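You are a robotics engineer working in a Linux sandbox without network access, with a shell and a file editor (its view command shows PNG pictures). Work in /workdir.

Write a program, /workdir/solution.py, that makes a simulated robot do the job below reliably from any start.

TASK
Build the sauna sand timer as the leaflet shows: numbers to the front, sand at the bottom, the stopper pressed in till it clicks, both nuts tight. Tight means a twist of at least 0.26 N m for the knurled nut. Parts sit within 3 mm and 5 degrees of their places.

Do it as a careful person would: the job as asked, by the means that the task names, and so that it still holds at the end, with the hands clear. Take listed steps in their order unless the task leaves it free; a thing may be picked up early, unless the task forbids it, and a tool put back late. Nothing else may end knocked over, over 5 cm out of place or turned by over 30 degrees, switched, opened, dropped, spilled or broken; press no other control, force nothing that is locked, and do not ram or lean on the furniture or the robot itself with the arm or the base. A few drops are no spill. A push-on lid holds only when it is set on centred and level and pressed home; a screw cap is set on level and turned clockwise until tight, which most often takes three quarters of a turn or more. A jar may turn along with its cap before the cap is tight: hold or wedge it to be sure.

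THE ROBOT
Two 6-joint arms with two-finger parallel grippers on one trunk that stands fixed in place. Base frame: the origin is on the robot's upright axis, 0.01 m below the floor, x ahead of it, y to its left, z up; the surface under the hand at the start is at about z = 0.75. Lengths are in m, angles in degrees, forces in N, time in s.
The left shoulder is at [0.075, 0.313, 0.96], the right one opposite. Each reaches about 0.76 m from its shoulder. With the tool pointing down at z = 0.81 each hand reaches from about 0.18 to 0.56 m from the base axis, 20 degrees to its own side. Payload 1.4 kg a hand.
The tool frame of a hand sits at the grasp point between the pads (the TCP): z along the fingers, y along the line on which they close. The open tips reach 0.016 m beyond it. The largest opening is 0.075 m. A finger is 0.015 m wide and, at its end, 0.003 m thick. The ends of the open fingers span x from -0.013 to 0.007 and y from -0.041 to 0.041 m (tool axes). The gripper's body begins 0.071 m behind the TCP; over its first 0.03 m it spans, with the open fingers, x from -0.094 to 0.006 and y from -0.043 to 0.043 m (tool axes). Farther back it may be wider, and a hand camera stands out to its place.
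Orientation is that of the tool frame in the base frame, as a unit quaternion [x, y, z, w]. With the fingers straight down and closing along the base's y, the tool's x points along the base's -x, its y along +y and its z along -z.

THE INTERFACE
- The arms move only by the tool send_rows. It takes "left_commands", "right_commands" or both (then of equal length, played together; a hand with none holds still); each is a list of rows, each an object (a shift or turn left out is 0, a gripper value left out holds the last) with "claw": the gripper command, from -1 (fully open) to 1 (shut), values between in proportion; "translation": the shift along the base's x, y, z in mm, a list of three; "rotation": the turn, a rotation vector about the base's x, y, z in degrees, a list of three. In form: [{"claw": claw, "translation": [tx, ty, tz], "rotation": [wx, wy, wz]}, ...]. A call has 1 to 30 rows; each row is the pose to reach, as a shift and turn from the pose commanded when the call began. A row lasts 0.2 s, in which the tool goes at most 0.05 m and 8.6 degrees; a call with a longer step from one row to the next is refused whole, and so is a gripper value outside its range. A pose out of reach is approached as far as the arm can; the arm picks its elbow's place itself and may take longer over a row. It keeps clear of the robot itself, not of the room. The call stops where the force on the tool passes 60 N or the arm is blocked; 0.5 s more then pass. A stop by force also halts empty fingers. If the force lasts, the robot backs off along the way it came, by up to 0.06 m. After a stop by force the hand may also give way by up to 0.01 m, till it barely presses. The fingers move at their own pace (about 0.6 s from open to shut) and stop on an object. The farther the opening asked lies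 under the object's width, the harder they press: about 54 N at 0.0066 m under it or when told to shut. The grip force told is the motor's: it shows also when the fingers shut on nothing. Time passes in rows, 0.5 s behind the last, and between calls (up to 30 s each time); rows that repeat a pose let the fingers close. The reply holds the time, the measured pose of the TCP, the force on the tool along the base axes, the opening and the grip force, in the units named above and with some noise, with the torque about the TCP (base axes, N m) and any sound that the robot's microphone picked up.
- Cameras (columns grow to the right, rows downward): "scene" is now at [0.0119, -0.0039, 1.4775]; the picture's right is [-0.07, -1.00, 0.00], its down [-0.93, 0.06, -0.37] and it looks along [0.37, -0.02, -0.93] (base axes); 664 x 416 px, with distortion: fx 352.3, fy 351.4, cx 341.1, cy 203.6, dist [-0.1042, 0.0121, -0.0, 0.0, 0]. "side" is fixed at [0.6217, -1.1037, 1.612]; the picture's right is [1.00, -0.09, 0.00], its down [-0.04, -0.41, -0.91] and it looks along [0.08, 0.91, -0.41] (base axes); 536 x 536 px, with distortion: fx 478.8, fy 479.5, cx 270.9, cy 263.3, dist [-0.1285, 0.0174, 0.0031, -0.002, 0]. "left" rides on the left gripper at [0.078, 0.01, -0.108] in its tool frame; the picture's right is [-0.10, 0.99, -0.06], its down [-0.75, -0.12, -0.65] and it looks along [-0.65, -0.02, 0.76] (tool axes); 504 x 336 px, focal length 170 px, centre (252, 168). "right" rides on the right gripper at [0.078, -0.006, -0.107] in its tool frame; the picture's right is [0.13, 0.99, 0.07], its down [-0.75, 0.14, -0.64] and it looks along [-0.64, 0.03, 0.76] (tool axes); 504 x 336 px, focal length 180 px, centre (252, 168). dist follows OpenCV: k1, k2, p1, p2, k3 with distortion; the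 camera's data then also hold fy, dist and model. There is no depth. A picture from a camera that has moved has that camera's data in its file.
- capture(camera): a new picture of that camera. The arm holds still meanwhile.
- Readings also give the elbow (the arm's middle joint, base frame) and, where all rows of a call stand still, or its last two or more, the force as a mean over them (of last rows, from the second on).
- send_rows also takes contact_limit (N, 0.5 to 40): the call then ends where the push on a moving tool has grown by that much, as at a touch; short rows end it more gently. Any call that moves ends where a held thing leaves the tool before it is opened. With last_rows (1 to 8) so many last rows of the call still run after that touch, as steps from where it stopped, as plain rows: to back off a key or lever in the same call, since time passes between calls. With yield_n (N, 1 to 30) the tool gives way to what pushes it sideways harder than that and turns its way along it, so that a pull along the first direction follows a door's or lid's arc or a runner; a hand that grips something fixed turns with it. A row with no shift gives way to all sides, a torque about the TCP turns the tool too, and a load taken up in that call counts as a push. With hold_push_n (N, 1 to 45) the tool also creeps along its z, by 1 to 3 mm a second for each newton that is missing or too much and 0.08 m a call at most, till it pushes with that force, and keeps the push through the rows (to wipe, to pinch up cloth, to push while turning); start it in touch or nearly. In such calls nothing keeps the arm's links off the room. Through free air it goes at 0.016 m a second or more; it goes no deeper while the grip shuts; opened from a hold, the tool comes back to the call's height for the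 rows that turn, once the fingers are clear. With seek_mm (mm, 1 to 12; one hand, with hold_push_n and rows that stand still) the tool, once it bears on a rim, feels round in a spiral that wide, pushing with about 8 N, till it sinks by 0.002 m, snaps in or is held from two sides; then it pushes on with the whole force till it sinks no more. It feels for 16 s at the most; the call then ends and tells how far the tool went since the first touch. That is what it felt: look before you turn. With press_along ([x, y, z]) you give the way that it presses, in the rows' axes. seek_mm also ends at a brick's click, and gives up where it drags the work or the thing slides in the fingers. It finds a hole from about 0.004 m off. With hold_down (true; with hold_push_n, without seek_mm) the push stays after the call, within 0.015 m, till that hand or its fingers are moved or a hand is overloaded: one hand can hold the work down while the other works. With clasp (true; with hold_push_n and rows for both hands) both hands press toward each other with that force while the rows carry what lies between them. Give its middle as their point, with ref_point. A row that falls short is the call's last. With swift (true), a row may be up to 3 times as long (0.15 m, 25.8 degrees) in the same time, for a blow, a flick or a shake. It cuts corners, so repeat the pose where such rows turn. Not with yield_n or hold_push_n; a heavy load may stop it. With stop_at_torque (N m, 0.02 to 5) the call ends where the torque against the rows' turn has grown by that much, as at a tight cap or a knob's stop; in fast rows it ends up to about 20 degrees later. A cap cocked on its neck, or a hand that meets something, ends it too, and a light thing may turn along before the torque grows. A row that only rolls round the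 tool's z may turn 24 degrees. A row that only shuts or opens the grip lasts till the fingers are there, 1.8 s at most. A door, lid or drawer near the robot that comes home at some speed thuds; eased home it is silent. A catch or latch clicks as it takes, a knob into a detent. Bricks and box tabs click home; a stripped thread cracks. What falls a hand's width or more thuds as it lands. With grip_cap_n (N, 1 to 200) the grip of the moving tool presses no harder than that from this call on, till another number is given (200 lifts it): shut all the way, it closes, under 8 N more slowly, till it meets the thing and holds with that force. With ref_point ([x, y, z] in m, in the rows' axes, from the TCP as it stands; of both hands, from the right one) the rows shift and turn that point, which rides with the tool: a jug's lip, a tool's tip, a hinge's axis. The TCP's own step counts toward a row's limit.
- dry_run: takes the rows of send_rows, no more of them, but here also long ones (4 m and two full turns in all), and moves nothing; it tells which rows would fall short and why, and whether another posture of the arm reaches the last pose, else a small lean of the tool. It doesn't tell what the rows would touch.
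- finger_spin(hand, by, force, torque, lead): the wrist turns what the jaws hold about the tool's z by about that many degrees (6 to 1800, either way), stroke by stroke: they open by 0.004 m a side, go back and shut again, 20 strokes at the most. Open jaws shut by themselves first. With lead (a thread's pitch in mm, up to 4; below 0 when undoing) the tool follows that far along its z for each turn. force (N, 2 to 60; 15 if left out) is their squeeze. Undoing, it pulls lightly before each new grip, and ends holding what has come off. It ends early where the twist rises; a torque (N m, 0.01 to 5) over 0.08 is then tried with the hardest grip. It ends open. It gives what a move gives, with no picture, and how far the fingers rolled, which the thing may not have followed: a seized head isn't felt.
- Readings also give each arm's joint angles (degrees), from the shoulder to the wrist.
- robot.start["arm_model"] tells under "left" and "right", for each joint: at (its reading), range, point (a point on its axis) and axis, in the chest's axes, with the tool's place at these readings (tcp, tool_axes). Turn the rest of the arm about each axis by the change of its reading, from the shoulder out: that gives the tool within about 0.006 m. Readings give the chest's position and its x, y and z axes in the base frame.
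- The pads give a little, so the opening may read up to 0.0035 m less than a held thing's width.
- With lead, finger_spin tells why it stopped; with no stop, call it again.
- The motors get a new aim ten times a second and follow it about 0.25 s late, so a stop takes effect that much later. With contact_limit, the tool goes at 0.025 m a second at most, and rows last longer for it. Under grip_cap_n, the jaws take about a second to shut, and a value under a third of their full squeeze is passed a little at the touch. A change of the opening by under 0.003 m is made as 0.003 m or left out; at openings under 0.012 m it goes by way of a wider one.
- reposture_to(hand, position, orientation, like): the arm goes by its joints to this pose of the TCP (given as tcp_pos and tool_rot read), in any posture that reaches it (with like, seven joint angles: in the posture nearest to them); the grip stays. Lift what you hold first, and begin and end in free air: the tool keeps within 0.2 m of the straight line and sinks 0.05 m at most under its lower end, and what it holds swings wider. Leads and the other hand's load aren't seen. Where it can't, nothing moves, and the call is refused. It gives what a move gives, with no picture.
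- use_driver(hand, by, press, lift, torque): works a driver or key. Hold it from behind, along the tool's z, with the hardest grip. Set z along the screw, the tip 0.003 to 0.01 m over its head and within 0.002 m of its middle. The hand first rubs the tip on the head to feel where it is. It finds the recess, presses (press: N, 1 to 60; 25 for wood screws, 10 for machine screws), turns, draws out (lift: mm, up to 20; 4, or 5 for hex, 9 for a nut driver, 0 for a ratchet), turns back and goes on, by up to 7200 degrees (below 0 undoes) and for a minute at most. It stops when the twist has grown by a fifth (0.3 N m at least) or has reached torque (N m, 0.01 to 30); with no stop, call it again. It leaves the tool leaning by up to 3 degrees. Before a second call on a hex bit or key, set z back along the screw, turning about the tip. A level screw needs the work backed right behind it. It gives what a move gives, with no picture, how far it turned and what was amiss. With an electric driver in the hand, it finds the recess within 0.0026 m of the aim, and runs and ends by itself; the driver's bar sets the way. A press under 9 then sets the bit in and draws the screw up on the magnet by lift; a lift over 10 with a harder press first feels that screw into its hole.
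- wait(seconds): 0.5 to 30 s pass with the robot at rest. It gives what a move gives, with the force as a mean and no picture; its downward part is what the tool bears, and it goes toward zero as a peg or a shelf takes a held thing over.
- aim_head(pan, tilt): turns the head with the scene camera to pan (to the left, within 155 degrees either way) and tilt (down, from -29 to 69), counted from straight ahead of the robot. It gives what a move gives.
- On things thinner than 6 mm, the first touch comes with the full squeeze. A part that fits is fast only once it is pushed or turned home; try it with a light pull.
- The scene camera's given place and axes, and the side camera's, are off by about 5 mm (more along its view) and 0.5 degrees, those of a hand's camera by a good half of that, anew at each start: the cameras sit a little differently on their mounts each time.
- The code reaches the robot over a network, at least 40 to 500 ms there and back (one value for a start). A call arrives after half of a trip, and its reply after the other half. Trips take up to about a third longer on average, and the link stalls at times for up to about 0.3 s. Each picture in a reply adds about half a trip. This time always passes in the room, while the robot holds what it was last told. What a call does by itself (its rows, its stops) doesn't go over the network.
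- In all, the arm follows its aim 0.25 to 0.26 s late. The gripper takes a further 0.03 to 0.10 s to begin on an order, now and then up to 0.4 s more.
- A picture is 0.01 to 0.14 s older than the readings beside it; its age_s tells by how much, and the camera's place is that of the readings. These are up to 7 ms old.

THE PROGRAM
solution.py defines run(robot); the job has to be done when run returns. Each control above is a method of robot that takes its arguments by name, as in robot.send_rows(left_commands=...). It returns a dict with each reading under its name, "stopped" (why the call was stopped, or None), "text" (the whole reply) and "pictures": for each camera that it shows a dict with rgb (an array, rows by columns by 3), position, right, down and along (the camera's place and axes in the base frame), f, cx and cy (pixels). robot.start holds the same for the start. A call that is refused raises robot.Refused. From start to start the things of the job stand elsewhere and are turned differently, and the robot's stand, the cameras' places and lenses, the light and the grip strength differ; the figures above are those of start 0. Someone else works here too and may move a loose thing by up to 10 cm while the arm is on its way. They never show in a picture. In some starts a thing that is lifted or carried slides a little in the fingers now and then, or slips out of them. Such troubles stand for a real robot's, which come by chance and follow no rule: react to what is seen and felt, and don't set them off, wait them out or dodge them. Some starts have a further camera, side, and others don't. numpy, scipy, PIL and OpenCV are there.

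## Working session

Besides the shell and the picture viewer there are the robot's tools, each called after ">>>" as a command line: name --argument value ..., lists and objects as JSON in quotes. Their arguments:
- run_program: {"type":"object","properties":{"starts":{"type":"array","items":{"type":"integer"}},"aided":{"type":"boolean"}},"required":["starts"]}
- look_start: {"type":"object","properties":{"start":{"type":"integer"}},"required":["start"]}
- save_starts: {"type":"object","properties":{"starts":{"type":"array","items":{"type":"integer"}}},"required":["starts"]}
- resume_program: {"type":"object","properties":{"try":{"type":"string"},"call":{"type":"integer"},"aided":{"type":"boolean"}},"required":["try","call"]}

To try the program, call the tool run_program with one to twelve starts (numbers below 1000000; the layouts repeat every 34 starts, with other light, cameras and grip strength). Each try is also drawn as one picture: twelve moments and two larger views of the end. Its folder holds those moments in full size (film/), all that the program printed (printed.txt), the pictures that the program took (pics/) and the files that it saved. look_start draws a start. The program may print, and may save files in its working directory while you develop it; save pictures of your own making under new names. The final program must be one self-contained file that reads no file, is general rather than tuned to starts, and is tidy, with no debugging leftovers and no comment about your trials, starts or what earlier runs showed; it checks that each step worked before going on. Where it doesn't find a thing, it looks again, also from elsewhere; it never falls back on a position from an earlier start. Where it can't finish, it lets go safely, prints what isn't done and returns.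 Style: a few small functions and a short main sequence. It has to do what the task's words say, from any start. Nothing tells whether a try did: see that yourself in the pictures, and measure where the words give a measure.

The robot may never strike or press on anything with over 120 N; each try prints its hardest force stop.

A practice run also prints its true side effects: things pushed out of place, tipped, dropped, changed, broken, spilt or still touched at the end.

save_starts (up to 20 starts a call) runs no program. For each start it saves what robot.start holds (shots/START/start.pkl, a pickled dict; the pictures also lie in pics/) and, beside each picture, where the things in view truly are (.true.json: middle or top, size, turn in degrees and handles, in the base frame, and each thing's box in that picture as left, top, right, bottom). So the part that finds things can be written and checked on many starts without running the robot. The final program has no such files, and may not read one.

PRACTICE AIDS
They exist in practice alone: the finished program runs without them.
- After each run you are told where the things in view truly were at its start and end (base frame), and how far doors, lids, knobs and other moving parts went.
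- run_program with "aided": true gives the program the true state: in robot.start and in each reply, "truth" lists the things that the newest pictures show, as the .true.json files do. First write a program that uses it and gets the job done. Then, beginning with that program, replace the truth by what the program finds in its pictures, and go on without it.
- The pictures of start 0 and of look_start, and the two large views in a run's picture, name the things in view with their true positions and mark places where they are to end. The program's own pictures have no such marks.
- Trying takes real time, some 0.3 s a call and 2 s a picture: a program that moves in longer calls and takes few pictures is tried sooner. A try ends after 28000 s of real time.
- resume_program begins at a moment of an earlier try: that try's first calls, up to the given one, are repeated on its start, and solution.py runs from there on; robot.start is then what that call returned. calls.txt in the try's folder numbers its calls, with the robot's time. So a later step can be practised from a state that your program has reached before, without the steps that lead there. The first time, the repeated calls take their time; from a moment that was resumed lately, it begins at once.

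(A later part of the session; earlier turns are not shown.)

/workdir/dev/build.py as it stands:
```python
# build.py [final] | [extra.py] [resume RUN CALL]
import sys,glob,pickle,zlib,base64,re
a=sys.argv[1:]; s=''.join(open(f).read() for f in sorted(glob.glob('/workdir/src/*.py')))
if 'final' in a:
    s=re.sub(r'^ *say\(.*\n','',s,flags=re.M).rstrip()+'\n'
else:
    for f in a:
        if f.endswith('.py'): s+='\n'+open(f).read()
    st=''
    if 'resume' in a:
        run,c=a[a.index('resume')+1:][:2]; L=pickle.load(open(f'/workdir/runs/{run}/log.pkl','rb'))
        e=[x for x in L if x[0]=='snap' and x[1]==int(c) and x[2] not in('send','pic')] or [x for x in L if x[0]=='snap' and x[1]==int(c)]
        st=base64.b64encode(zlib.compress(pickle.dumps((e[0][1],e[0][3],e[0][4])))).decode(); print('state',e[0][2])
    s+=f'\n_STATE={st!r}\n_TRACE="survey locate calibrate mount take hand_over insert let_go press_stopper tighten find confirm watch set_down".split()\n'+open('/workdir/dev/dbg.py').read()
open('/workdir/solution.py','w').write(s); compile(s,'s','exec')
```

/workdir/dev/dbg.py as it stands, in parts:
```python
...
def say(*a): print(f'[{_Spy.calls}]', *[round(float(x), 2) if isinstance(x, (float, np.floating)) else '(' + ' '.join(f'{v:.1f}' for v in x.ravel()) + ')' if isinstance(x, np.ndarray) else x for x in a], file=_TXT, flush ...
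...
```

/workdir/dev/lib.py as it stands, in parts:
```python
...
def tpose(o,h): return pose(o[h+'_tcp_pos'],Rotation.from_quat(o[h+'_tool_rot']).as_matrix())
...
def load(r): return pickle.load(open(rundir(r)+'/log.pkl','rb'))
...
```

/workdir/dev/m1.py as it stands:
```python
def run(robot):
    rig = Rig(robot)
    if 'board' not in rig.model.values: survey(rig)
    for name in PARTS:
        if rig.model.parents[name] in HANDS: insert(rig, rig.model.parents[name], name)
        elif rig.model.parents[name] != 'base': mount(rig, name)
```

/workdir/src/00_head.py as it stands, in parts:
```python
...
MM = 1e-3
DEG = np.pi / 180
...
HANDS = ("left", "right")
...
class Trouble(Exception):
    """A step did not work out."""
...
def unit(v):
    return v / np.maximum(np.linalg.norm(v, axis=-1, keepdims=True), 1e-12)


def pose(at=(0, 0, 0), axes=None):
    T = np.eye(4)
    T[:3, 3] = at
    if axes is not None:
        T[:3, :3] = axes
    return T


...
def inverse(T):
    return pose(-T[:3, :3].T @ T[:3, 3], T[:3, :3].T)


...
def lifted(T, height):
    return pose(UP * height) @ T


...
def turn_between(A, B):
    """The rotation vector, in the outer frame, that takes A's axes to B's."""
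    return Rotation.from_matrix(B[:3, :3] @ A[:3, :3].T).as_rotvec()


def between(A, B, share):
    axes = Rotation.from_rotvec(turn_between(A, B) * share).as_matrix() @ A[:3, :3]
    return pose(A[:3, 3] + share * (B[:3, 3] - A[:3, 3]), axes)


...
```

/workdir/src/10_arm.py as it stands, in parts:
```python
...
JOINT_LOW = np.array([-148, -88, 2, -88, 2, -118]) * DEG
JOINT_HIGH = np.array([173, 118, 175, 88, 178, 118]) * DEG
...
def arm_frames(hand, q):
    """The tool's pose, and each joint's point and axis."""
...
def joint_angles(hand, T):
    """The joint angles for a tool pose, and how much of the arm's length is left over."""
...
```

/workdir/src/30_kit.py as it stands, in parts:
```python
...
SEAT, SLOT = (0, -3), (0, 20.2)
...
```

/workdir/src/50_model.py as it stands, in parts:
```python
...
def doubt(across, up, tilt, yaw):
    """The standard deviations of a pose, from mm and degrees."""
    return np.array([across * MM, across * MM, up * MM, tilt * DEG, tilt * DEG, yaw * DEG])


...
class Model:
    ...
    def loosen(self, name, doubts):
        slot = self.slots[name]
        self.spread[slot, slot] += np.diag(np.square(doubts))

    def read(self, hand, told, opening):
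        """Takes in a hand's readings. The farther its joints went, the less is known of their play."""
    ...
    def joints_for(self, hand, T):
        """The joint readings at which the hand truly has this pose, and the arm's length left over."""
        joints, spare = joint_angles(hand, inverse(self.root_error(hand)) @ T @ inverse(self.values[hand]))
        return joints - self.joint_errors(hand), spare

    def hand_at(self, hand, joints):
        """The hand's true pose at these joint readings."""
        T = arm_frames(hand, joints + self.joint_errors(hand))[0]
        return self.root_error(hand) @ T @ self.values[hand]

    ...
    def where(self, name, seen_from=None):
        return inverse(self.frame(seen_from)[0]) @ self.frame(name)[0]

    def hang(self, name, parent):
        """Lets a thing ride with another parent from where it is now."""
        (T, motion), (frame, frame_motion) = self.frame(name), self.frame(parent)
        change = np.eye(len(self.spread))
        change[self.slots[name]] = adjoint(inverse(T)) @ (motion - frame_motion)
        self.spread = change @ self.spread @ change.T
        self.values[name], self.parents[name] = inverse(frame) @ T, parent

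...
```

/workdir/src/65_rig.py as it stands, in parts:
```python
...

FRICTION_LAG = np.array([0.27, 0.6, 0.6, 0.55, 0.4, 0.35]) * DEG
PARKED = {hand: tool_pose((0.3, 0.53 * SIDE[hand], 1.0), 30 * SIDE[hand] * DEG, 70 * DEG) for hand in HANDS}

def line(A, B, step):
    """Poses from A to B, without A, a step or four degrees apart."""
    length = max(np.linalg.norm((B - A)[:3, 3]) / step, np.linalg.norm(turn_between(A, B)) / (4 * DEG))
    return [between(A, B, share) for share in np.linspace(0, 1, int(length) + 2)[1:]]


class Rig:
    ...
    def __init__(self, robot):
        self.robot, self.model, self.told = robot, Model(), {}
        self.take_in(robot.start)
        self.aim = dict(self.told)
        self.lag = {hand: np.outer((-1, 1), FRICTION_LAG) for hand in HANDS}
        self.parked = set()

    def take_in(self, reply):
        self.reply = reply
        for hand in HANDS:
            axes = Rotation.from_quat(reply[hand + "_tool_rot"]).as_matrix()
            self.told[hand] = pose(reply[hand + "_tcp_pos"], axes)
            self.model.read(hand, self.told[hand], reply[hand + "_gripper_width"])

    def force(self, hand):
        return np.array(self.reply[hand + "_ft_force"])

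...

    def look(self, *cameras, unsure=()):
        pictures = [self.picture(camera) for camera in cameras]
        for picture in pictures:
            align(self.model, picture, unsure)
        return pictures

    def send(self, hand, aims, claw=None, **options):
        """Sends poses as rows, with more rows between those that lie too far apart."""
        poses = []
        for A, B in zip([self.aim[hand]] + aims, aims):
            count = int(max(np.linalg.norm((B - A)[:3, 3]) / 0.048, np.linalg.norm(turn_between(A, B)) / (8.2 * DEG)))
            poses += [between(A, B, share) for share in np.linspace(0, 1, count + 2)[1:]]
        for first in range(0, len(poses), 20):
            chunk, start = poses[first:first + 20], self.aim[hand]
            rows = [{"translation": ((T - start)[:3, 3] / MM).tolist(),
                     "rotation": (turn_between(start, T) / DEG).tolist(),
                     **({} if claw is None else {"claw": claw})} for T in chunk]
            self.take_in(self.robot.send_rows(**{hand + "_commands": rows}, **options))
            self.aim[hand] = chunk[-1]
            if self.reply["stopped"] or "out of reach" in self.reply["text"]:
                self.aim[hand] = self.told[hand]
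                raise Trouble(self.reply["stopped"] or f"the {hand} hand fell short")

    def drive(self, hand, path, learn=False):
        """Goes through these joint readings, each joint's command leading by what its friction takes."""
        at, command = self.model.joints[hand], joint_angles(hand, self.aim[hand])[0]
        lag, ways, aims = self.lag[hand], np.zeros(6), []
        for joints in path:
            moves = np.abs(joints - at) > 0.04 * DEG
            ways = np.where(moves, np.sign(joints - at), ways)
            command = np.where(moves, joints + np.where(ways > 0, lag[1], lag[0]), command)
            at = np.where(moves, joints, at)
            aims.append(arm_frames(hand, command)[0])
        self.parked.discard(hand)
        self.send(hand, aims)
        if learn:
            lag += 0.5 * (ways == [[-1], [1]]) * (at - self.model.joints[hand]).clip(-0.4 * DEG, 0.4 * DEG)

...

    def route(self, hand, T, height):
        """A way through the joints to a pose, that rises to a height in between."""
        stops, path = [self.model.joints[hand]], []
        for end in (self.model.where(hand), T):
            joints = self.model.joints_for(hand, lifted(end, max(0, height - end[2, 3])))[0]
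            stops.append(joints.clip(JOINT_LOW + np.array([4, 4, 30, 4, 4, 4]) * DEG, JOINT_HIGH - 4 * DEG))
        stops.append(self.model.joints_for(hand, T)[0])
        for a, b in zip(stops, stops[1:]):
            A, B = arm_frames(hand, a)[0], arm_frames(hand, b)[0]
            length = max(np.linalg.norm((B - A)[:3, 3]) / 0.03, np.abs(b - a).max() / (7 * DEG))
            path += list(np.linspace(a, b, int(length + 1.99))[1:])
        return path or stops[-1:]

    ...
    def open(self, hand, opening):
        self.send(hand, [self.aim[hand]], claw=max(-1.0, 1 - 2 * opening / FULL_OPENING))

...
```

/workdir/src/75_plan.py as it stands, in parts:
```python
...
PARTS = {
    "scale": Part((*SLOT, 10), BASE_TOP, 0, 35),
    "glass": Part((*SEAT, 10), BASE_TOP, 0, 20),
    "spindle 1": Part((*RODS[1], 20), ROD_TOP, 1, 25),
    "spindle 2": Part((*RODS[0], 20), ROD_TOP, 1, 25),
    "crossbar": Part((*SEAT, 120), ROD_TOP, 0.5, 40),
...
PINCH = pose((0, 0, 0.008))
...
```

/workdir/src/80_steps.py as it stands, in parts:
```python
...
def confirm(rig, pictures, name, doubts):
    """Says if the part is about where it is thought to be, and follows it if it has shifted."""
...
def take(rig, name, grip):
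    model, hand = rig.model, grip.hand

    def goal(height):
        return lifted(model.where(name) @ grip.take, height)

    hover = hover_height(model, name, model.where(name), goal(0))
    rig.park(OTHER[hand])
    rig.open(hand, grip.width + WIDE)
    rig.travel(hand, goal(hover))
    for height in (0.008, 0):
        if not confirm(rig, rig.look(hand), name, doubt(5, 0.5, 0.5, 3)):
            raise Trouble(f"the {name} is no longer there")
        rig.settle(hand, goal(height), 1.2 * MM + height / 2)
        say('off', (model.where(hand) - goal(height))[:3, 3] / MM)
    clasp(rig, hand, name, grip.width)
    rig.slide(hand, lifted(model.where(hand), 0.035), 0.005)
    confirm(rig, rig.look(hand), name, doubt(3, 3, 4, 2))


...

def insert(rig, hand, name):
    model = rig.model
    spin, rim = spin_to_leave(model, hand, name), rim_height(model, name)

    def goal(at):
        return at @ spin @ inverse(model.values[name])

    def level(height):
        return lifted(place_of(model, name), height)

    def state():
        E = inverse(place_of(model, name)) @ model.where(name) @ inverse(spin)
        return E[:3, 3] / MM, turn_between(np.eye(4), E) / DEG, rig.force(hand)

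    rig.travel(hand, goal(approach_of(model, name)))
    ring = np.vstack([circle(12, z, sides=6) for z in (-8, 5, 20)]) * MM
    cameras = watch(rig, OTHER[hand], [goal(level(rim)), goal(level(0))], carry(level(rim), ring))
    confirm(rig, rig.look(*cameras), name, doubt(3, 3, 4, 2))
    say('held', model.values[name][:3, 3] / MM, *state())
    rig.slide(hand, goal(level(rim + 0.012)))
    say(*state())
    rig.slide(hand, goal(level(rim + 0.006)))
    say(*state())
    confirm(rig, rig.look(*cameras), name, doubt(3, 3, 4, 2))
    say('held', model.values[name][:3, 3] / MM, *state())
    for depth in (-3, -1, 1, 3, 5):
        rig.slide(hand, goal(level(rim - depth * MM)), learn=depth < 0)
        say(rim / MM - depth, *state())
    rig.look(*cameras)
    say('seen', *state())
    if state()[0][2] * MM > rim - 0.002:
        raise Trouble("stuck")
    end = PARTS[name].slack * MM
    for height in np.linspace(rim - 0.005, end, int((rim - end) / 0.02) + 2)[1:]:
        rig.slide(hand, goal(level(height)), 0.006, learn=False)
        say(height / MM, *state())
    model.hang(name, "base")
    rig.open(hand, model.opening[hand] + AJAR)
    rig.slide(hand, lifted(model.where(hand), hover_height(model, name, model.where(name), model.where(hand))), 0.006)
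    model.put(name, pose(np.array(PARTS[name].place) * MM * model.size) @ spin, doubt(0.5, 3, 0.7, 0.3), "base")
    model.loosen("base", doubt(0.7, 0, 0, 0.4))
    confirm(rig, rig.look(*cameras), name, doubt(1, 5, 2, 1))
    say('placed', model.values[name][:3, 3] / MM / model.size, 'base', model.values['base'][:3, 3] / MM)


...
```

View /workdir/pics/a.png

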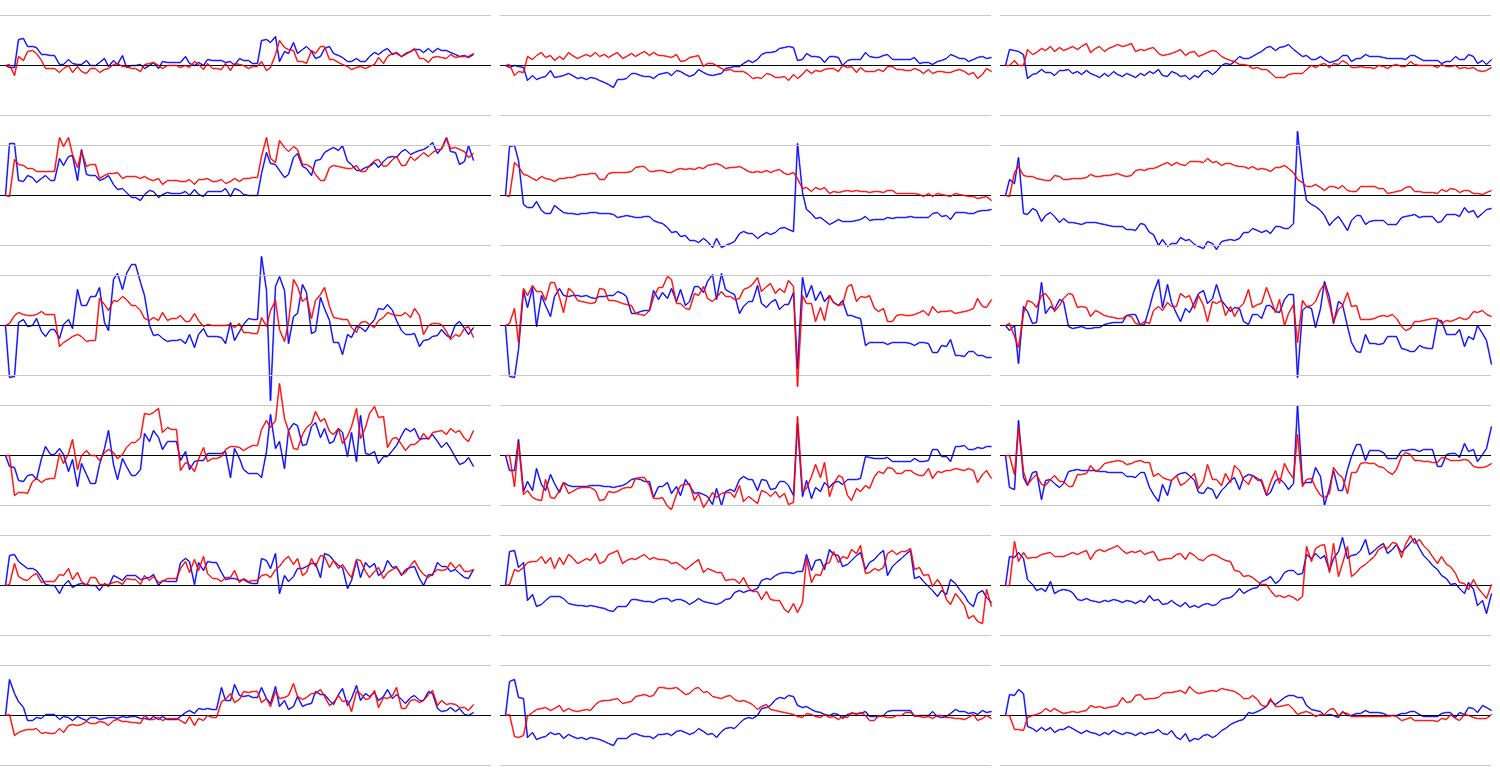

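```bash
cd /workdir/dev; cat > /tmp/b.py <<'E'
import sys; sys.path.insert(0,'/workdir/dev')
from lib import *
np.set_printoptions(precision=3,suppress=True,linewidth=200)
L=load('017_start29'); C=[e for e in L if e[0]=='call' and 'left_tcp_pos' in e[4]]
for e in C[15:33]:
    o=e[4]; q=np.delete(o['left_joint angles'],2)
    print(e[1],np.array(o['left_tcp_pos'])*1000,o['left_tool_rot'],q,np.array(o['left_elbow'])*1000, np.array(o['right_tcp_pos'])*1000,o['right_tool_rot'])
L=load('012_start28'); last=None
for e in L:
    if e[0]!='call': continue
    if 'left_tcp_pos' in e[4]: last=e[4]
    if e[2]=='capture' and e[3]['camera']=='left' and e[1]<65:
        s=e[4]['pictures']['left']; T=pose(s['position'],Rotation.from_matrix(np.column_stack([s['right'],s['down'],s['along']])).as_matrix())
        E=inverse(tpose(last,'left'))@T; F=inverse(arm_frames('left',np.delete(last['left_joint angles'],2)*DEG)[0])@T
        print(e[1],np.array(s['position'])*1000,s['right'],(E[:3,3]*1000).round(2),(Rotation.from_matrix(E[:3,:3]).as_rotvec()/DEG).round(2),(F[:3,3]*1000).round(2))
E
python /tmp/b.py
```

```text
15 [ 505.8  565.2 1017.7] [-0.33, 0.885, 0.1, 0.313] [-29.9  31.3  61.4  49.3  95.1   9.3] [ 196.  378. 1185.] [ 526.4 -597.6 1090.3] [0.129, 0.825, -0.336, 0.436]
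16 [ 505.4  566.  1017.7] [-0.331, 0.885, 0.101, 0.313] [-30.   31.3  61.4  49.3  95.1   9.2] [ 196.   378.8 1184.9] [ 526.8 -596.9 1089.2] [0.129, 0.825, -0.336, 0.436]
17 [ 505.4  566.  1017.7] [-0.331, 0.885, 0.101, 0.313] [-30.   31.3  61.4  49.3  95.1   9.2] [ 196.   378.8 1184.9] [ 526.8 -597.  1089.3] [0.129, 0.825, -0.336, 0.436]
18 [ 504.8  566.7 1017.8] [-0.331, 0.885, 0.101, 0.313] [-30.1  31.3  61.3  49.3  95.1   9.1] [ 196.   378.8 1184.9] [ 526.8 -597.  1089.3] [0.129, 0.825, -0.336, 0.436]
19 [ 504.8  566.7 1017.8] [-0.331, 0.885, 0.101, 0.313] [-30.1  31.3  61.3  49.3  95.1   9.1] [ 196.   378.8 1184.9] [ 527.4 -595.6 1089.1] [0.128, 0.825, -0.337, 0.436]
20 [ 504.8  566.7 1017.8] [-0.331, 0.885, 0.101, 0.313] [-30.1  31.3  61.3  49.3  95.1   9.1] [ 196.   378.8 1184.9] [ 527.6 -595.7 1089.2] [0.128, 0.825, -0.336, 0.436]
21 [ 504.8  566.7 1017.8] [-0.331, 0.885, 0.101, 0.313] [-30.1  31.3  61.3  49.3  95.1   9.1] [ 196.   378.8 1184.9] [ 527.6 -595.7 1089.1] [0.128, 0.825, -0.336, 0.436]
22 [ 504.4  567.6 1017.8] [-0.331, 0.885, 0.101, 0.313] [-30.2  31.3  61.3  49.3  95.1   9. ] [ 196.   378.8 1184.9] [ 528.4 -594.7 1089.1] [0.128, 0.825, -0.336, 0.437]
23 [ 504.4  567.6 1017.8] [-0.331, 0.885, 0.101, 0.313] [-30.2  31.3  61.3  49.3  95.1   9. ] [ 196.   378.8 1184.9] [ 528.4 -594.7 1089.1] [0.128, 0.825, -0.336, 0.437]
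24 [ 503.9  568.6 1017.8] [-0.331, 0.885, 0.101, 0.313] [-30.3  31.4  61.3  49.3  95.    8.9] [ 196.   378.8 1184.9] [ 528.4 -594.7 1089.1] [0.128, 0.825, -0.336, 0.437]
25 [ 503.9  568.5 1017.8] [-0.331, 0.885, 0.101, 0.313] [-30.3  31.3  61.3  49.3  95.    9. ] [ 196.   378.8 1184.9] [ 528.4 -594.7 1089.1] [0.128, 0.825, -0.336, 0.437]
26 [ 503.9  568.5 1017.8] [-0.331, 0.885, 0.101, 0.313] [-30.3  31.3  61.3  49.3  95.    9. ] [ 196.   378.8 1184.9] [ 528.6 -594.4 1089. ] [0.127, 0.825, -0.337, 0.436]
27 [ 503.6  569.3 1018. ] [-0.331, 0.885, 0.101, 0.313] [-30.4  31.3  61.3  49.3  94.9   8.9] [ 195.8  380.1 1185. ] [ 528.7 -594.2 1089.1] [0.128, 0.825, -0.337, 0.436]
28 [ 503.6  569.3 1018. ] [-0.331, 0.885, 0.101, 0.313] [-30.4  31.3  61.3  49.3  94.9   8.9] [ 195.8  380.1 1185. ] [ 528.7 -594.2 1089.1] [0.128, 0.825, -0.337, 0.436]
29 [ 503.6  569.3 1018. ] [-0.331, 0.885, 0.101, 0.313] [-30.4  31.3  61.3  49.3  94.9   8.9] [ 195.8  380.1 1185. ] [ 529.3 -592.5 1089.2] [0.126, 0.825, -0.337, 0.436]
30 [ 502.7  570.  1017.9] [-0.331, 0.885, 0.101, 0.313] [-30.6  31.3  61.3  49.3  94.8   8.8] [ 195.8  380.1 1185. ] [ 529.3 -592.5 1089.2] [0.126, 0.825, -0.337, 0.436]
31 [ 502.7  570.  1017.9] [-0.331, 0.885, 0.101, 0.313] [-30.6  31.3  61.3  49.3  94.8   8.8] [ 195.8  380.1 1185. ] [ 529.5 -592.2 1089.2] [0.127, 0.825, -0.337, 0.436]
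32 [ 502.3  570.7 1018. ] [-0.331, 0.885, 0.1, 0.312] [-30.7  31.3  61.3  49.3  94.8   8.7] [ 195.1  379.8 1185.1] [ 529.4 -592.1 1089.3] [0.127, 0.825, -0.337, 0.436]
12 [ 271.1  250.9 1053.5] [ 0.478  0.877 -0.048] [  84.01    4.   -106.64] [-29.24 -33.57  85.38] [  83.72    3.81 -106.84]
14 [334.1 234.9 968.9] [ 0.868  0.492 -0.07 ] [  83.43    4.04 -106.54] [-29.14 -33.62  85.56] [  83.44    3.95 -106.46]
16 [309.9 228.8 985.6] [ 0.003  0.999 -0.046] [  83.66    4.31 -106.71] [-29.18 -33.41  85.4 ] [  83.59    4.47 -106.68]
20 [386.6 276.5 922.2] [ 0.03   0.998 -0.049] [  83.74    4.25 -106.69] [-29.23 -33.48  85.4 ] [  83.7     4.32 -106.78]
22 [387.6 275.  887.9] [ 0.032  0.998 -0.051] [  83.8     4.07 -106.89] [-29.22 -33.44  85.4 ] [  83.47    4.13 -106.64]
26 [384.9 274.2 910.8] [ 0.027  0.999 -0.044] [  83.68    4.32 -106.46] [-29.18 -33.47  85.46] [  83.72    4.11 -106.39]
29 [323.4  -3.4 927.3] [ 0.072  0.997 -0.022] [  83.94    4.54 -106.61] [-29.25 -33.57  85.48] [  83.98    4.01 -106.73]
33 [341.2  -3.5 902.6] [ 0.065  0.998 -0.019] [  83.52    4.31 -106.85] [-29.19 -33.34  85.49] [  83.72    4.43 -106.65]
40 [339.6  -4.1 892.1] [ 0.063  0.998 -0.013] [  83.82    4.35 -106.66] [-29.15 -33.55  85.34] [  83.86    4.32 -106.65]
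45 [341.   -5.1 932.5] [ 0.05   0.999 -0.002] [  84.22    3.92 -106.45] [-29.18 -33.57  85.43] [  83.83    3.96 -106.68]
50 [392.5 214.8 932.4] [ 0.333  0.942 -0.055] [  84.87    4.02 -106.39] [-28.99 -33.38  85.42] [  85.31    3.91 -106.19]
52 [392.2 212.5 901.1] [ 0.334  0.941 -0.058] [  84.67    3.47 -105.83] [-29.14 -33.33  85.27] [  84.55    3.42 -106.09]
56 [389.  213.4 926.2] [ 0.347  0.936 -0.058] [  84.01    3.83 -106.58] [-29.22 -33.57  85.34] [  84.13    4.05 -106.48]
60 [326.6  69.1 939.8] [ 0.574  0.817 -0.049] [  83.95    4.23 -106.88] [-29.17 -33.54  85.38] [  83.76    4.41 -106.46]
64 [343.5  68.5 917. ] [ 0.577  0.815 -0.048] [  83.91    4.16 -106.66] [-29.29 -33.55  85.39] [  84.06    4.18 -106.75]
```

```bash
cd /workdir; python - <<'E'
import re
p='src/65_rig.py'; s=open(p).read()
s=s.replace("FRICTION_LAG = np.array([0.27, 0.6, 0.6, 0.55, 0.4, 0.35]) * DEG\n","")
s=s.replace("        self.lag = {hand: np.outer((-1, 1), FRICTION_LAG) for hand in HANDS}\n","")
s=s.replace('''    def look(self, *cameras, unsure=()):
''','''    def look(self, *cameras, unsure=()):
        self.take_in(self.robot.wait(seconds=0.5))
''')
s=s.replace('''        for first in range(0, len(poses), 20):
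''','''        poses = [pose(T[:3, 3].round(4), T[:3, :3]) for T in poses]
        for first in range(0, len(poses), 20):
''')
a=s.index("    def drive("); b=s.index("    def route(")
s=s[:a]+'''    def drive(self, hand, path):
        self.parked.discard(hand)
        self.send(hand, [arm_frames(hand, joints)[0] for joints in path])

    def follow(self, hand, poses):
        path, spares = zip(*(self.model.joints_for(hand, T) for T in poses))
        if min(spares) < 0.002 or np.any((path < JOINT_LOW + 1.5 * DEG) | (path > JOINT_HIGH - 1.5 * DEG)):
            raise Trouble(f"the {hand} hand can't reach there")
        self.drive(hand, path)

    def command(self, hand):
        """Where the hand would be if it had no friction and touched nothing."""
        return self.model.hand_at(hand, joint_angles(hand, self.aim[hand])[0])

    def lag(self, hand):
        return (self.model.where(hand) - self.command(hand))[2, 3]

    def slide(self, hand, T, step=0.01):
        self.follow(hand, line(self.command(hand), T, step))

    def rise(self, hand, *heights):
        self.follow(hand, [lifted(self.command(hand), height * MM) for height in heights])

    def nudge(self, hand, tip, shift, twist=(0, 0, 0)):
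        """Shifts a frame that rides with the hand, and turns the hand about it."""
        start = self.command(hand) @ tip
        end = pose(start[:3, 3] + shift, Rotation.from_rotvec(twist).as_matrix() @ start[:3, :3])
        shares = np.linspace(0, 1, 2 + int(np.sqrt(np.linalg.norm(shift) / (0.7 * MM))))[1:]
        self.follow(hand, [between(start, end, np.sin(share * np.pi / 2)) @ inverse(tip) for share in shares])

    def hop(self, hand, height):
        """Gets higher by way of a still higher point, so that the joints' friction is as on the way down."""
        self.rise(hand, 8, *(height / MM + np.array([16, 16, 12, 9, 6, 4, 2, 1, 0])))

    def settle(self, hand, tip, goal, within=1.0 * MM):
        """Brings a frame that rides with the hand down onto a pose, in ever smaller steps."""
        for _ in range(16):
            now = self.model.where(hand) @ tip
            miss, twist = (goal - now)[:3, 3], turn_between(now, goal)
            across, high, askew = np.linalg.norm(miss[:2]), miss[2] < -1 * MM, np.linalg.norm(twist) > 0.5 * DEG
            say('   settle', miss / MM, twist / DEG, self.lag(hand) / MM)
            if miss[2] > 3 * MM:
                self.hop(hand, miss[2] + 2 * MM)
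            elif across > within or high or askew:
                shift = unit(miss[:2]) * max(0.7 * across, 0.6 * MM) * (across > 0.6 * within)
                self.nudge(hand, tip, np.append(shift, (0.55 * miss[2] - 0.3 * MM) * high), 0.6 * twist * askew)
            else:
                return

'''+s[b:]
open(p,'w').write(s)
p='src/80_steps.py'; s=open(p).read()
s=s.replace("rig.settle(hand, goal(height), 1.2 * MM + height / 2)","rig.settle(hand, PINCH, goal(height) @ PINCH, 1.2 * MM + height / 2)")
a=s.index("    rig.slide(hand, goal(level(rim + 0.012)))"); b=s.index('    model.hang(name, "base")')
s=s[:a]+'''    for attempt in range(6):
        rig.settle(hand, model.values[name], level(rim + 0.008) @ spin, 1.5 * MM)
        confirm(rig, rig.look(*cameras), name, doubt(3, 3, 4, 2))
        say('held', model.values[name][:3, 3] / MM, *state())
        rig.settle(hand, model.values[name], level(rim + 0.003) @ spin, 0.5 * MM)
        if lower(rig, hand, name, level(rim - 0.004) @ spin, 3 * MM):
            break
        rig.look(*cameras)
        say('STUCK', rim / MM, *state())
        rig.hop(hand, 0.014)
        model.loosen("base", doubt(0.5, 0, 0, 0.3))
        model.loosen(name, doubt(0.3, 0.3, 0.3, 0))
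    else:
        raise Trouble("stuck")
    rig.look(*cameras)
    say('seen', *state())
    lower(rig, hand, name, level(PARTS[name].slack * MM) @ spin, 25 * MM)
'''+s[b:]
s=s.replace('''def insert(''','''def lower(rig, hand, name, goal, stride):
    """Lowers the held part to a pose. Says if it got there, or met something on the way."""
    model, free = rig.model, rig.lag(hand)
    while True:
        miss = (goal - model.where(name))[:3, 3]
        say('   lower', miss / MM, rig.lag(hand) / MM, rig.force(hand))
        if miss[2] > -1.5 * MM or rig.lag(hand) > free + 5 * MM:
            return miss[2] > -1.5 * MM
        drop = min(stride, max(2 * MM, -0.7 * miss[2]))
        rig.nudge(hand, model.values[name], np.append(0.5 * miss[:2] * (drop > 5 * MM), -drop))


def insert(''')
open(p,'w').write(s)
p='src/75_plan.py'; s=open(p).read()
s=s.replace("(*SLOT, 10)","(*SLOT, 8)").replace("(*SEAT, 10)","(*SEAT, 8)"); open(p,'w').write(s)
E
python dev/build.py dev/m1.py
```

```text
(no output)
```

>>> run_program --starts '[28,29]' --aided true

```text
start 28: the program ran to its end; ended at 685 s after 406 calls; force stops 0; side effects: timer bar is still touched; picture: runs/018_start28/film.png
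truly, at the start (base frame, m): minute scale middle [0.522, 0.269, 0.808], turned -91.0 degrees; sand glass middle [0.517, 0.164, 0.813], turned -154.0 degrees; spindle middle [0.4, 0.273, 0.804], turned -122.0 degrees; spindle middle [0.384, 0.189, 0.804], turned -145.0 degrees; timer crossbar middle [0.499, -0.237, 0.77], turned 105.0 degrees; timer washer middle [0.414, -0.243, 0.766], turned -67.0 degrees; timer washer middle [0.41, -0.308, 0.766], turned 87.0 degrees; rubber stopper middle [0.353, -0.109, 0.767], turned 134.0 degrees; knurled nut middle [0.34, -0.256, 0.764], turned -21.0 degrees; knurled nut middle [0.306, -0.313, 0.764], turned -179.0 degrees; timer base middle [0.455, -0.015, 0.826], turned -93.0 degrees; sand timer kit board middle [0.423, -0.014, 0.764], turned -93.0 degrees
truly, at the end (base frame, m): minute scale middle [0.513, 0.03, 0.764], turned 1.0 degrees; sand glass middle [0.64, -0.067, 0.757], turned 174.0 degrees; spindle middle [0.457, 0.037, 0.825], turned -132.0 degrees; spindle middle [0.45, -0.07, 0.831], turned -165.0 degrees; timer crossbar middle [0.452, -0.019, 0.91], turned -93.0 degrees; timer washer middle [0.414, -0.243, 0.766], turned -67.0 degrees; timer washer middle [0.41, -0.308, 0.766], turned 87.0 degrees; rubber stopper middle [0.353, -0.109, 0.767], turned 134.0 degrees; knurled nut middle [0.34, -0.256, 0.764], turned -21.0 degrees; knurled nut middle [0.306, -0.313, 0.764], turned -179.0 degrees; timer base middle [0.457, -0.016, 0.831], turned -93.0 degrees; sand timer kit board middle [0.423, -0.014, 0.764], turned -93.0 degrees; timer leaflet middle [0.759, 0.007, 0.877], turned -95.0 degrees; sauna pail kit board middle [0.418, -0.013, 0.488], turned -93.0 degrees
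t(rig, hand, name)
    ~~~~~~^^^^^^^^^^^^^^^^^
  File "solution.py", line 1409, in f
    try: r = g(*a, **k)
             ~^^^^^^^^^
  File "solution.py", line 1324, in insert
    cameras = watch(rig, OTHER[hand], [goal(level(rim)), goal(level(0))], carry(level(rim), ring))
  File "solution.py", line 1409, in f
    try: r = g(*a, **k)
             ~^^^^^^^^^
  File "solution.py", line 1292, in watch
    rig.travel(hand, T)
    ~~~~~~~~~~^^^^^^^^^
  File "solution.py", line 1026, in travel
    raise Trouble(f"the {hand} hand has no clear way")
<run_path>.Trouble: the left hand has no clear way

start 29: the program ran to its end; ended at 469 s after 389 calls; force stops 0; side effects: timer bar is still touched; picture: runs/018_start29/film.png
truly, at the start (base frame, m): minute scale middle [0.56, 0.296, 0.799], turned -93.0 degrees; sand glass middle [0.553, 0.194, 0.804], turned 150.0 degrees; spindle middle [0.422, 0.316, 0.794], turned 42.0 degrees; spindle middle [0.404, 0.207, 0.794], turned 136.0 degrees; timer crossbar middle [0.545, -0.206, 0.762], turned -60.0 degrees; timer washer middle [0.447, -0.202, 0.757], turned -79.0 degrees; timer washer middle [0.445, -0.268, 0.757], turned 115.0 degrees; rubber stopper middle [0.418, -0.076, 0.759], turned 150.0 degrees; knurled nut middle [0.362, -0.173, 0.756], turned -134.0 degrees; knurled nut middle [0.326, -0.28, 0.756], turned 142.0 degrees; timer base middle [0.49, 0.02, 0.816], turned -93.0 degrees; sand timer kit board middle [0.46, 0.022, 0.756], turned -93.0 degrees
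truly, at the end (base frame, m): minute scale middle [0.512, 0.077, 0.79], turned 87.0 degrees; sand glass middle [0.488, 0.007, 0.816], turned -175.0 degrees; spindle middle [0.491, 0.074, 0.814], turned 29.0 degrees; spindle middle [0.485, -0.03, 0.82], turned 107.0 degrees; timer crossbar middle [0.49, 0.014, 0.897], turned 86.0 degrees; timer washer middle [0.447, -0.202, 0.757], turned -79.0 degrees; timer washer middle [0.445, -0.268, 0.757], turned 115.0 degrees; rubber stopper middle [0.418, -0.076, 0.759], turned 150.0 degrees; knurled nut middle [0.362, -0.173, 0.756], turned -134.0 degrees; knurled nut middle [0.326, -0.28, 0.756], turned 142.0 degrees; timer base middle [0.491, 0.022, 0.82], turned -93.0 degrees; sand timer kit board middle [0.46, 0.022, 0.756], turned -93.0 degrees; timer leaflet middle [0.788, 0.091, 0.869], turned -84.0 degrees; sauna pail kit board middle [0.455, 0.022, 0.48], turned -93.0 degrees; dowel cap middle [0.353, 0.06, 0.487], turned -93.0 degrees; dowel cap middle [0.349, -0.006, 0.487], turned -93.0 degrees
and, T)
    ~~~~~~~~~~^^^^^^^^^
  File "solution.py", line 1027, in travel
    self.drive(hand, path)
    ~~~~~~~~~~^^^^^^^^^^^^
  File "solution.py", line 948, in drive
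    self.send(hand, [arm_frames(hand, joints)[0] for joints in path])
    ~~~~~~~~~^^^^^^^^^^^^^^^^^^^^^^^^^^^^^^^^^^^^^^^^^^^^^^^^^^^^^^^^
  File "solution.py", line 1393, in _s
    snap('send'); return _send(self, *a, **k)
                         ~~~~~^^^^^^^^^^^^^^^
  File "solution.py", line 944, in send
    raise Trouble(self.reply["stopped"] or f"the {hand} hand fell short")
<run_path>.Trouble: the left hand fell short
```

```bash
cd /workdir; grep -v -e locate -e confirm -e sight runs/018_start28/log.txt | cut -c1-130 | head -150
```

```text
[0] > survey
[4] > calibrate right
[10] > calibrate left
[16] > mount scale
[16] > take scale
[21]    settle (4.8 -0.0 -35.8) (-0.2 -0.6 -0.0) 0.42
[22]    settle (-4.5 0.5 -22.8) (0.1 1.0 -0.1) 7.07
[23]    settle (-1.2 -0.1 -8.5) (0.0 0.4 -0.1) 5.57
[24]    settle (-1.9 0.2 -5.1) (0.0 0.3 -0.1) 7.16
[25]    settle (-2.7 0.0 -2.2) (0.0 0.4 -0.1) 7.28
[26]    settle (-2.0 0.0 0.0) (0.0 0.4 -0.1) 6.58
[26] off (1.9 -0.0 -0.1)
[28]    settle (-1.9 -0.0 -7.0) (0.1 -0.0 0.2) 6.67
[29]    settle (-1.3 -0.0 -3.8) (0.1 -0.0 0.2) 7.57
[30]    settle (-0.1 -0.3 -0.5) (0.1 0.0 0.2) 6.57
[30] off (0.1 0.4 0.5)
[31] width 47.69 47.0 32.0
[34] > insert left scale
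[35] > watch right
[39] held (51.8 -0.1 75.6) (-0.0 -11.1 47.1) (1.2 -0.1 -4.2) (-0.3 0.2 0.3)
[39]    settle (11.1 -0.5 -27.7) (0.2 1.2 4.2) 7.83
[40]    settle (7.5 -0.0 -7.5) (-0.5 0.1 2.2) 2.56
[41]    settle (2.7 -0.5 -3.2) (-0.4 0.1 0.9) 2.55
[42]    settle (0.3 0.5 -1.5) (-0.2 0.1 0.5) 2.96
[43]    settle (-0.1 1.4 -0.3) (0.0 0.1 0.2) 2.77
[46] held (52.1 -0.3 75.5) (2.9 -1.8 17.8) (-0.2 -0.2 -0.4) (-1.1 1.5 0.2)
[46]    settle (2.0 2.8 -3.4) (0.2 -0.2 0.4) 2.36
[47]    settle (0.2 1.1 -3.1) (0.3 -0.0 0.2) 4.16
[48]    settle (-2.1 1.3 -3.5) (0.4 0.2 0.0) 6.5
[49]    settle (-2.5 0.7 -1.9) (0.5 0.3 -0.1) 7.01
[50]    settle (-0.1 -1.4 1.3) (0.3 0.1 -0.0) 5.02
[51]    settle (-0.1 -1.3 1.5) (0.3 0.1 -0.0) 4.83
[52]    settle (0.2 -0.7 1.5) (0.3 0.1 -0.0) 4.73
[53]    settle (0.9 -0.6 2.6) (0.2 0.0 0.1) 3.62
[54]    settle (0.7 -1.0 2.8) (0.1 -0.0 0.0) 3.41
[55]    settle (0.7 -0.9 2.7) (0.2 0.0 -0.1) 3.51
[56]    settle (0.4 -0.4 2.8) (0.2 0.0 -0.1) 3.41
[57]    settle (-0.2 0.6 2.4) (0.3 0.0 -0.1) 3.71
[58]    settle (-0.2 0.6 2.4) (0.3 0.0 -0.1) 3.71
[59]    settle (-0.5 -0.0 2.5) (0.3 0.0 -0.1) 3.62
[60]    settle (-0.2 0.2 2.4) (0.3 0.0 -0.1) 3.72
[60]    lower (-0.2 0.2 -4.6) 3.72 (-0.8 0.8 -0.6)
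[61]    lower (-0.2 0.4 -4.3) 6.41 (-0.4 0.1 0.3)
[62]    lower (-2.0 1.7 -4.8) 9.86 (-0.6 0.8 0.3)
[65] STUCK 11.44 (0.4 2.4 12.0) (0.6 -0.5 0.2) (-0.1 0.9 0.3)
[66]    settle (-2.2 1.0 -1.5) (0.2 0.2 -0.1) 4.61
[67]    settle (0.1 -1.2 3.0) (-0.0 -0.0 -0.1) 1.18
[70] held (51.2 -0.3 76.0) (-1.9 0.4 15.8) (0.5 0.1 0.1) (0.9 -1.1 0.3)
[70]    settle (-0.5 -1.9 -1.4) (-0.1 0.5 -0.1) 1.18
[71]    settle (-0.3 -1.7 -1.2) (-0.0 0.4 -0.3) 2.0
[72]    settle (-0.0 -1.5 -1.1) (-0.0 0.4 -0.2) 2.82
[73]    settle (0.1 -1.0 -0.8) (0.0 0.4 -0.1) 3.33
[74]    settle (0.5 -1.2 0.1) (-0.1 0.3 -0.1) 2.42
[75]    settle (0.5 -1.2 0.1) (-0.1 0.3 -0.1) 2.42
[76]    settle (-1.5 1.0 -0.1) (0.1 0.4 -0.1) 2.34
[77]    settle (-1.4 1.2 -0.2) (0.2 0.4 -0.0) 2.45
[78]    settle (-1.3 1.2 -0.3) (0.2 0.4 -0.0) 2.55
[79]    settle (-0.7 1.4 -0.1) (0.2 0.4 -0.0) 2.24
[80]    settle (1.0 -1.2 2.8) (-0.2 0.2 -0.1) -0.59
[81]    settle (1.4 -0.6 2.7) (-0.2 0.2 -0.0) -0.5
[82]    settle (1.1 -0.7 2.5) (-0.2 0.1 -0.0) -0.31
[83]    settle (1.1 -0.7 2.4) (-0.2 0.1 -0.2) -0.21
[84]    settle (-1.5 1.5 -0.6) (0.2 0.5 -0.1) 2.64
[85]    settle (-1.5 1.5 -0.7) (0.2 0.5 -0.1) 2.74
[86]    lower (-1.8 0.9 -7.7) 2.74 (0.3 -0.4 0.5)
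[87]    lower (-1.1 0.8 -6.7) 4.73 (1.3 -0.6 1.5)
[88]    lower (-1.2 0.3 -5.0) 6.03 (-1.6 0.9 -0.3)
[89]    lower (-2.2 2.0 -4.6) 8.57 (-0.4 -0.6 0.4)
[92] STUCK 11.44 (1.3 2.6 11.7) (1.0 -0.3 0.0) (1.1 0.0 0.0)
[93]    settle (0.4 -2.0 3.0) (-0.5 0.1 -0.1) -0.54
[94]    settle (1.1 -1.3 3.0) (-0.5 0.1 0.0) -0.55
[95]    settle (0.8 -0.3 3.0) (-0.1 -0.1 0.0) -0.56
[98] held (50.9 -0.3 76.1) (0.2 -1.3 16.2) (0.3 0.1 -0.3) (-0.5 -1.0 -0.1)
[98]    settle (1.3 0.1 -1.8) (-0.1 0.3 0.3) -0.46
[99]    settle (-0.1 0.5 -1.8) (0.2 0.5 0.2) 0.67
[100]    settle (-0.8 1.0 -2.0) (0.2 0.6 0.2) 2.01
[101]    settle (0.1 0.2 -1.5) (0.1 0.4 0.2) 2.93
[102]    settle (0.7 0.3 -1.3) (0.2 0.3 -0.1) 3.81
[103]    settle (0.5 0.0 0.1) (0.2 0.2 -0.0) 3.4
[104]    settle (0.5 0.0 0.2) (0.1 0.3 -0.2) 3.2
[104]    lower (0.5 0.0 -6.8) 3.2 (-1.3 1.3 0.0)
[105]    lower (1.1 0.2 -4.8) 4.18 (-0.2 -0.1 0.2)
[106]    lower (0.4 0.3 -4.3) 6.68 (-1.1 0.1 1.3)
[107]    lower (-1.9 2.2 -4.7) 10.03 (-0.7 -0.2 -0.4)
[110] STUCK 11.44 (3.2 1.3 12.5) (0.7 -0.4 -0.1) (-1.4 -0.6 0.5)
[111]    settle (-1.1 2.7 0.7) (0.2 0.4 0.2) 2.2
[112]    settle (1.0 0.2 4.9) (-0.1 0.0 0.1) -1.95
[113]    settle (0.8 0.3 -4.0) (0.0 0.0 -0.0) -0.05
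[114]    settle (0.5 0.2 -2.1) (0.0 0.1 -0.0) 0.56
[115]    settle (1.1 -0.4 0.2) (0.0 0.1 -0.0) -0.34
[118] held (51.2 -0.1 76.0) (-0.7 -1.8 18.5) (-0.2 0.2 -0.1) (0.6 -0.5 -0.3)
[118]    settle (1.7 -0.8 -4.1) (-0.2 -0.2 0.1) -0.14
[119]    settle (0.4 0.1 -4.2) (-0.1 0.1 0.0) 2.49
[120]    settle (-0.2 0.7 -4.4) (0.0 0.2 0.1) 5.2
[121]    settle (-2.9 2.1 -4.7) (0.4 0.5 -0.0) 8.14
[122]    settle (-1.0 0.5 -1.1) (0.3 0.3 0.0) 7.26
[123]    settle (-0.4 0.4 -0.3) (0.2 0.2 0.1) 7.35
[124]    settle (0.5 -1.0 1.4) (0.1 0.2 0.1) 5.55
[125]    settle (0.6 -0.9 1.5) (0.1 0.2 0.1) 5.45
[126]    settle (0.6 -0.9 1.5) (0.1 0.2 0.1) 5.45
[127]    settle (0.7 -0.9 1.8) (0.1 0.1 -0.1) 5.14
[128]    settle (1.2 -1.1 2.7) (-0.1 0.1 0.0) 4.23
[129]    settle (0.2 0.2 3.2) (0.0 0.1 0.0) 3.64
[130]    settle (-1.6 2.4 -6.5) (0.1 0.0 0.2) 8.13
[131]    settle (-0.9 0.8 -1.3) (0.1 0.0 0.1) 6.83
[132]    settle (0.1 0.2 0.3) (0.0 -0.1 0.1) 6.21
[132]    lower (0.1 0.2 -6.7) 6.21 (0.9 -0.1 -0.5)
[133]    lower (-0.8 0.7 -5.7) 8.13 (0.5 0.1 1.1)
[134]    lower (-0.5 0.9 -3.0) 8.42 (-0.7 -0.9 1.2)
[135]    lower (-0.4 0.2 -1.4) 8.94 (0.2 0.3 0.7)
[138] seen (0.4 -0.0 8.6) (0.0 -0.3 -0.2) (-0.7 0.3 0.3)
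[138]    lower (0.0 0.4 -8.6) 8.94 (-0.7 0.3 0.3)
[139]    lower (-0.5 0.5 -3.0) 9.25 (-0.5 -0.2 1.0)
[140]    lower (-0.5 0.7 -1.6) 9.95 (0.6 -0.9 0.3)
[141]    lower (-0.6 0.8 -0.5) 10.75 (-0.4 0.0 0.9)
[146] placed (0.2 21.1 6.5) base (0.3 31.4 0.0)
[146] > mount glass
[146] > take glass
[151]    settle (-0.4 -1.7 -31.4) (-0.1 -0.1 -0.4) 1.7
[152]    settle (-2.1 -1.1 -20.0) (0.2 0.6 -0.5) 7.76
[153]    settle (-1.9 -0.9 -7.9) (-0.0 0.3 -0.4) 6.98
[154]    settle (-1.9 -0.4 -3.9) (0.0 0.2 -0.3) 7.69
[155]    settle (-1.8 -0.3 -1.5) (0.1 0.4 -0.3) 7.7
[156]    settle (-1.9 -0.1 -1.2) (0.1 0.4 -0.3) 8.5
[157]    settle (-2.4 -0.2 0.1) (0.1 0.4 -0.3) 8.2
[157] off (2.4 0.2 -0.1)
[159]    settle (-2.5 -0.5 -8.0) (0.1 0.4 -0.2) 8.2
[160]    settle (-0.4 -0.3 -2.0) (0.0 0.3 -0.1) 6.88
[161]    settle (-0.9 -0.3 -1.6) (0.0 0.3 -0.1) 7.89
[162]    settle (0.3 -0.0 0.3) (0.0 0.3 -0.1) 7.18
[162] off (-0.4 0.0 -0.3)
[163] width 24.79 24.0 16.4
[166] > insert left glass
[168] > watch right
[172] held (64.6 -0.3 85.6) (-4.4 -19.6 31.9) (-0.4 0.5 0.0) (1.1 -1.1 -0.1)
[172]    settle (19.5 -5.1 -12.4) (-0.5 -0.4 -0.0) -9.55
[173]    settle (9.0 -1.3 -13.7) (0.0 0.4 -0.2) -1.43
[174]    settle (3.6 -0.8 -5.6) (-0.1 0.3 -0.3) -1.74
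[175]    settle (1.1 -0.6 -2.0) (-0.1 0.3 -0.3) -1.94
[176]    settle (0.4 -0.3 -0.2) (-0.1 0.3 -0.3) -2.34
[179] held (64.6 -0.3 85.5) (0.6 -1.5 19.8) (0.4 0.2 0.1) (-2.2 0.9 0.5)
[179]    settle (1.5 0.5 -5.4) (-0.2 0.4 -0.1) -2.34
[180]    settle (-2.1 1.8 -4.5) (-0.0 0.6 -0.1) 0.09
[181]    settle (-4.3 3.8 -5.5) (0.4 1.0 -0.1) 3.66
[182]    settle (-4.1 2.9 -4.4) (0.5 0.8 -0.0) 5.91
[183]    settle (-1.7 2.8 -2.6) (0.4 0.5 0.3) 6.72
[184]    settle (1.1 -0.2 1.0) (0.0 0.0 0.2) 4.9
[185]    settle (1.1 -0.8 2.3) (0.0 -0.1 0.2) 3.59
[186]    settle (1.1 -0.7 2.2) (0.0 -0.1 0.2) 3.69
[187]    settle (1.2 -1.6 4.2) (-0.2 -0.3 0.3) 1.77
```

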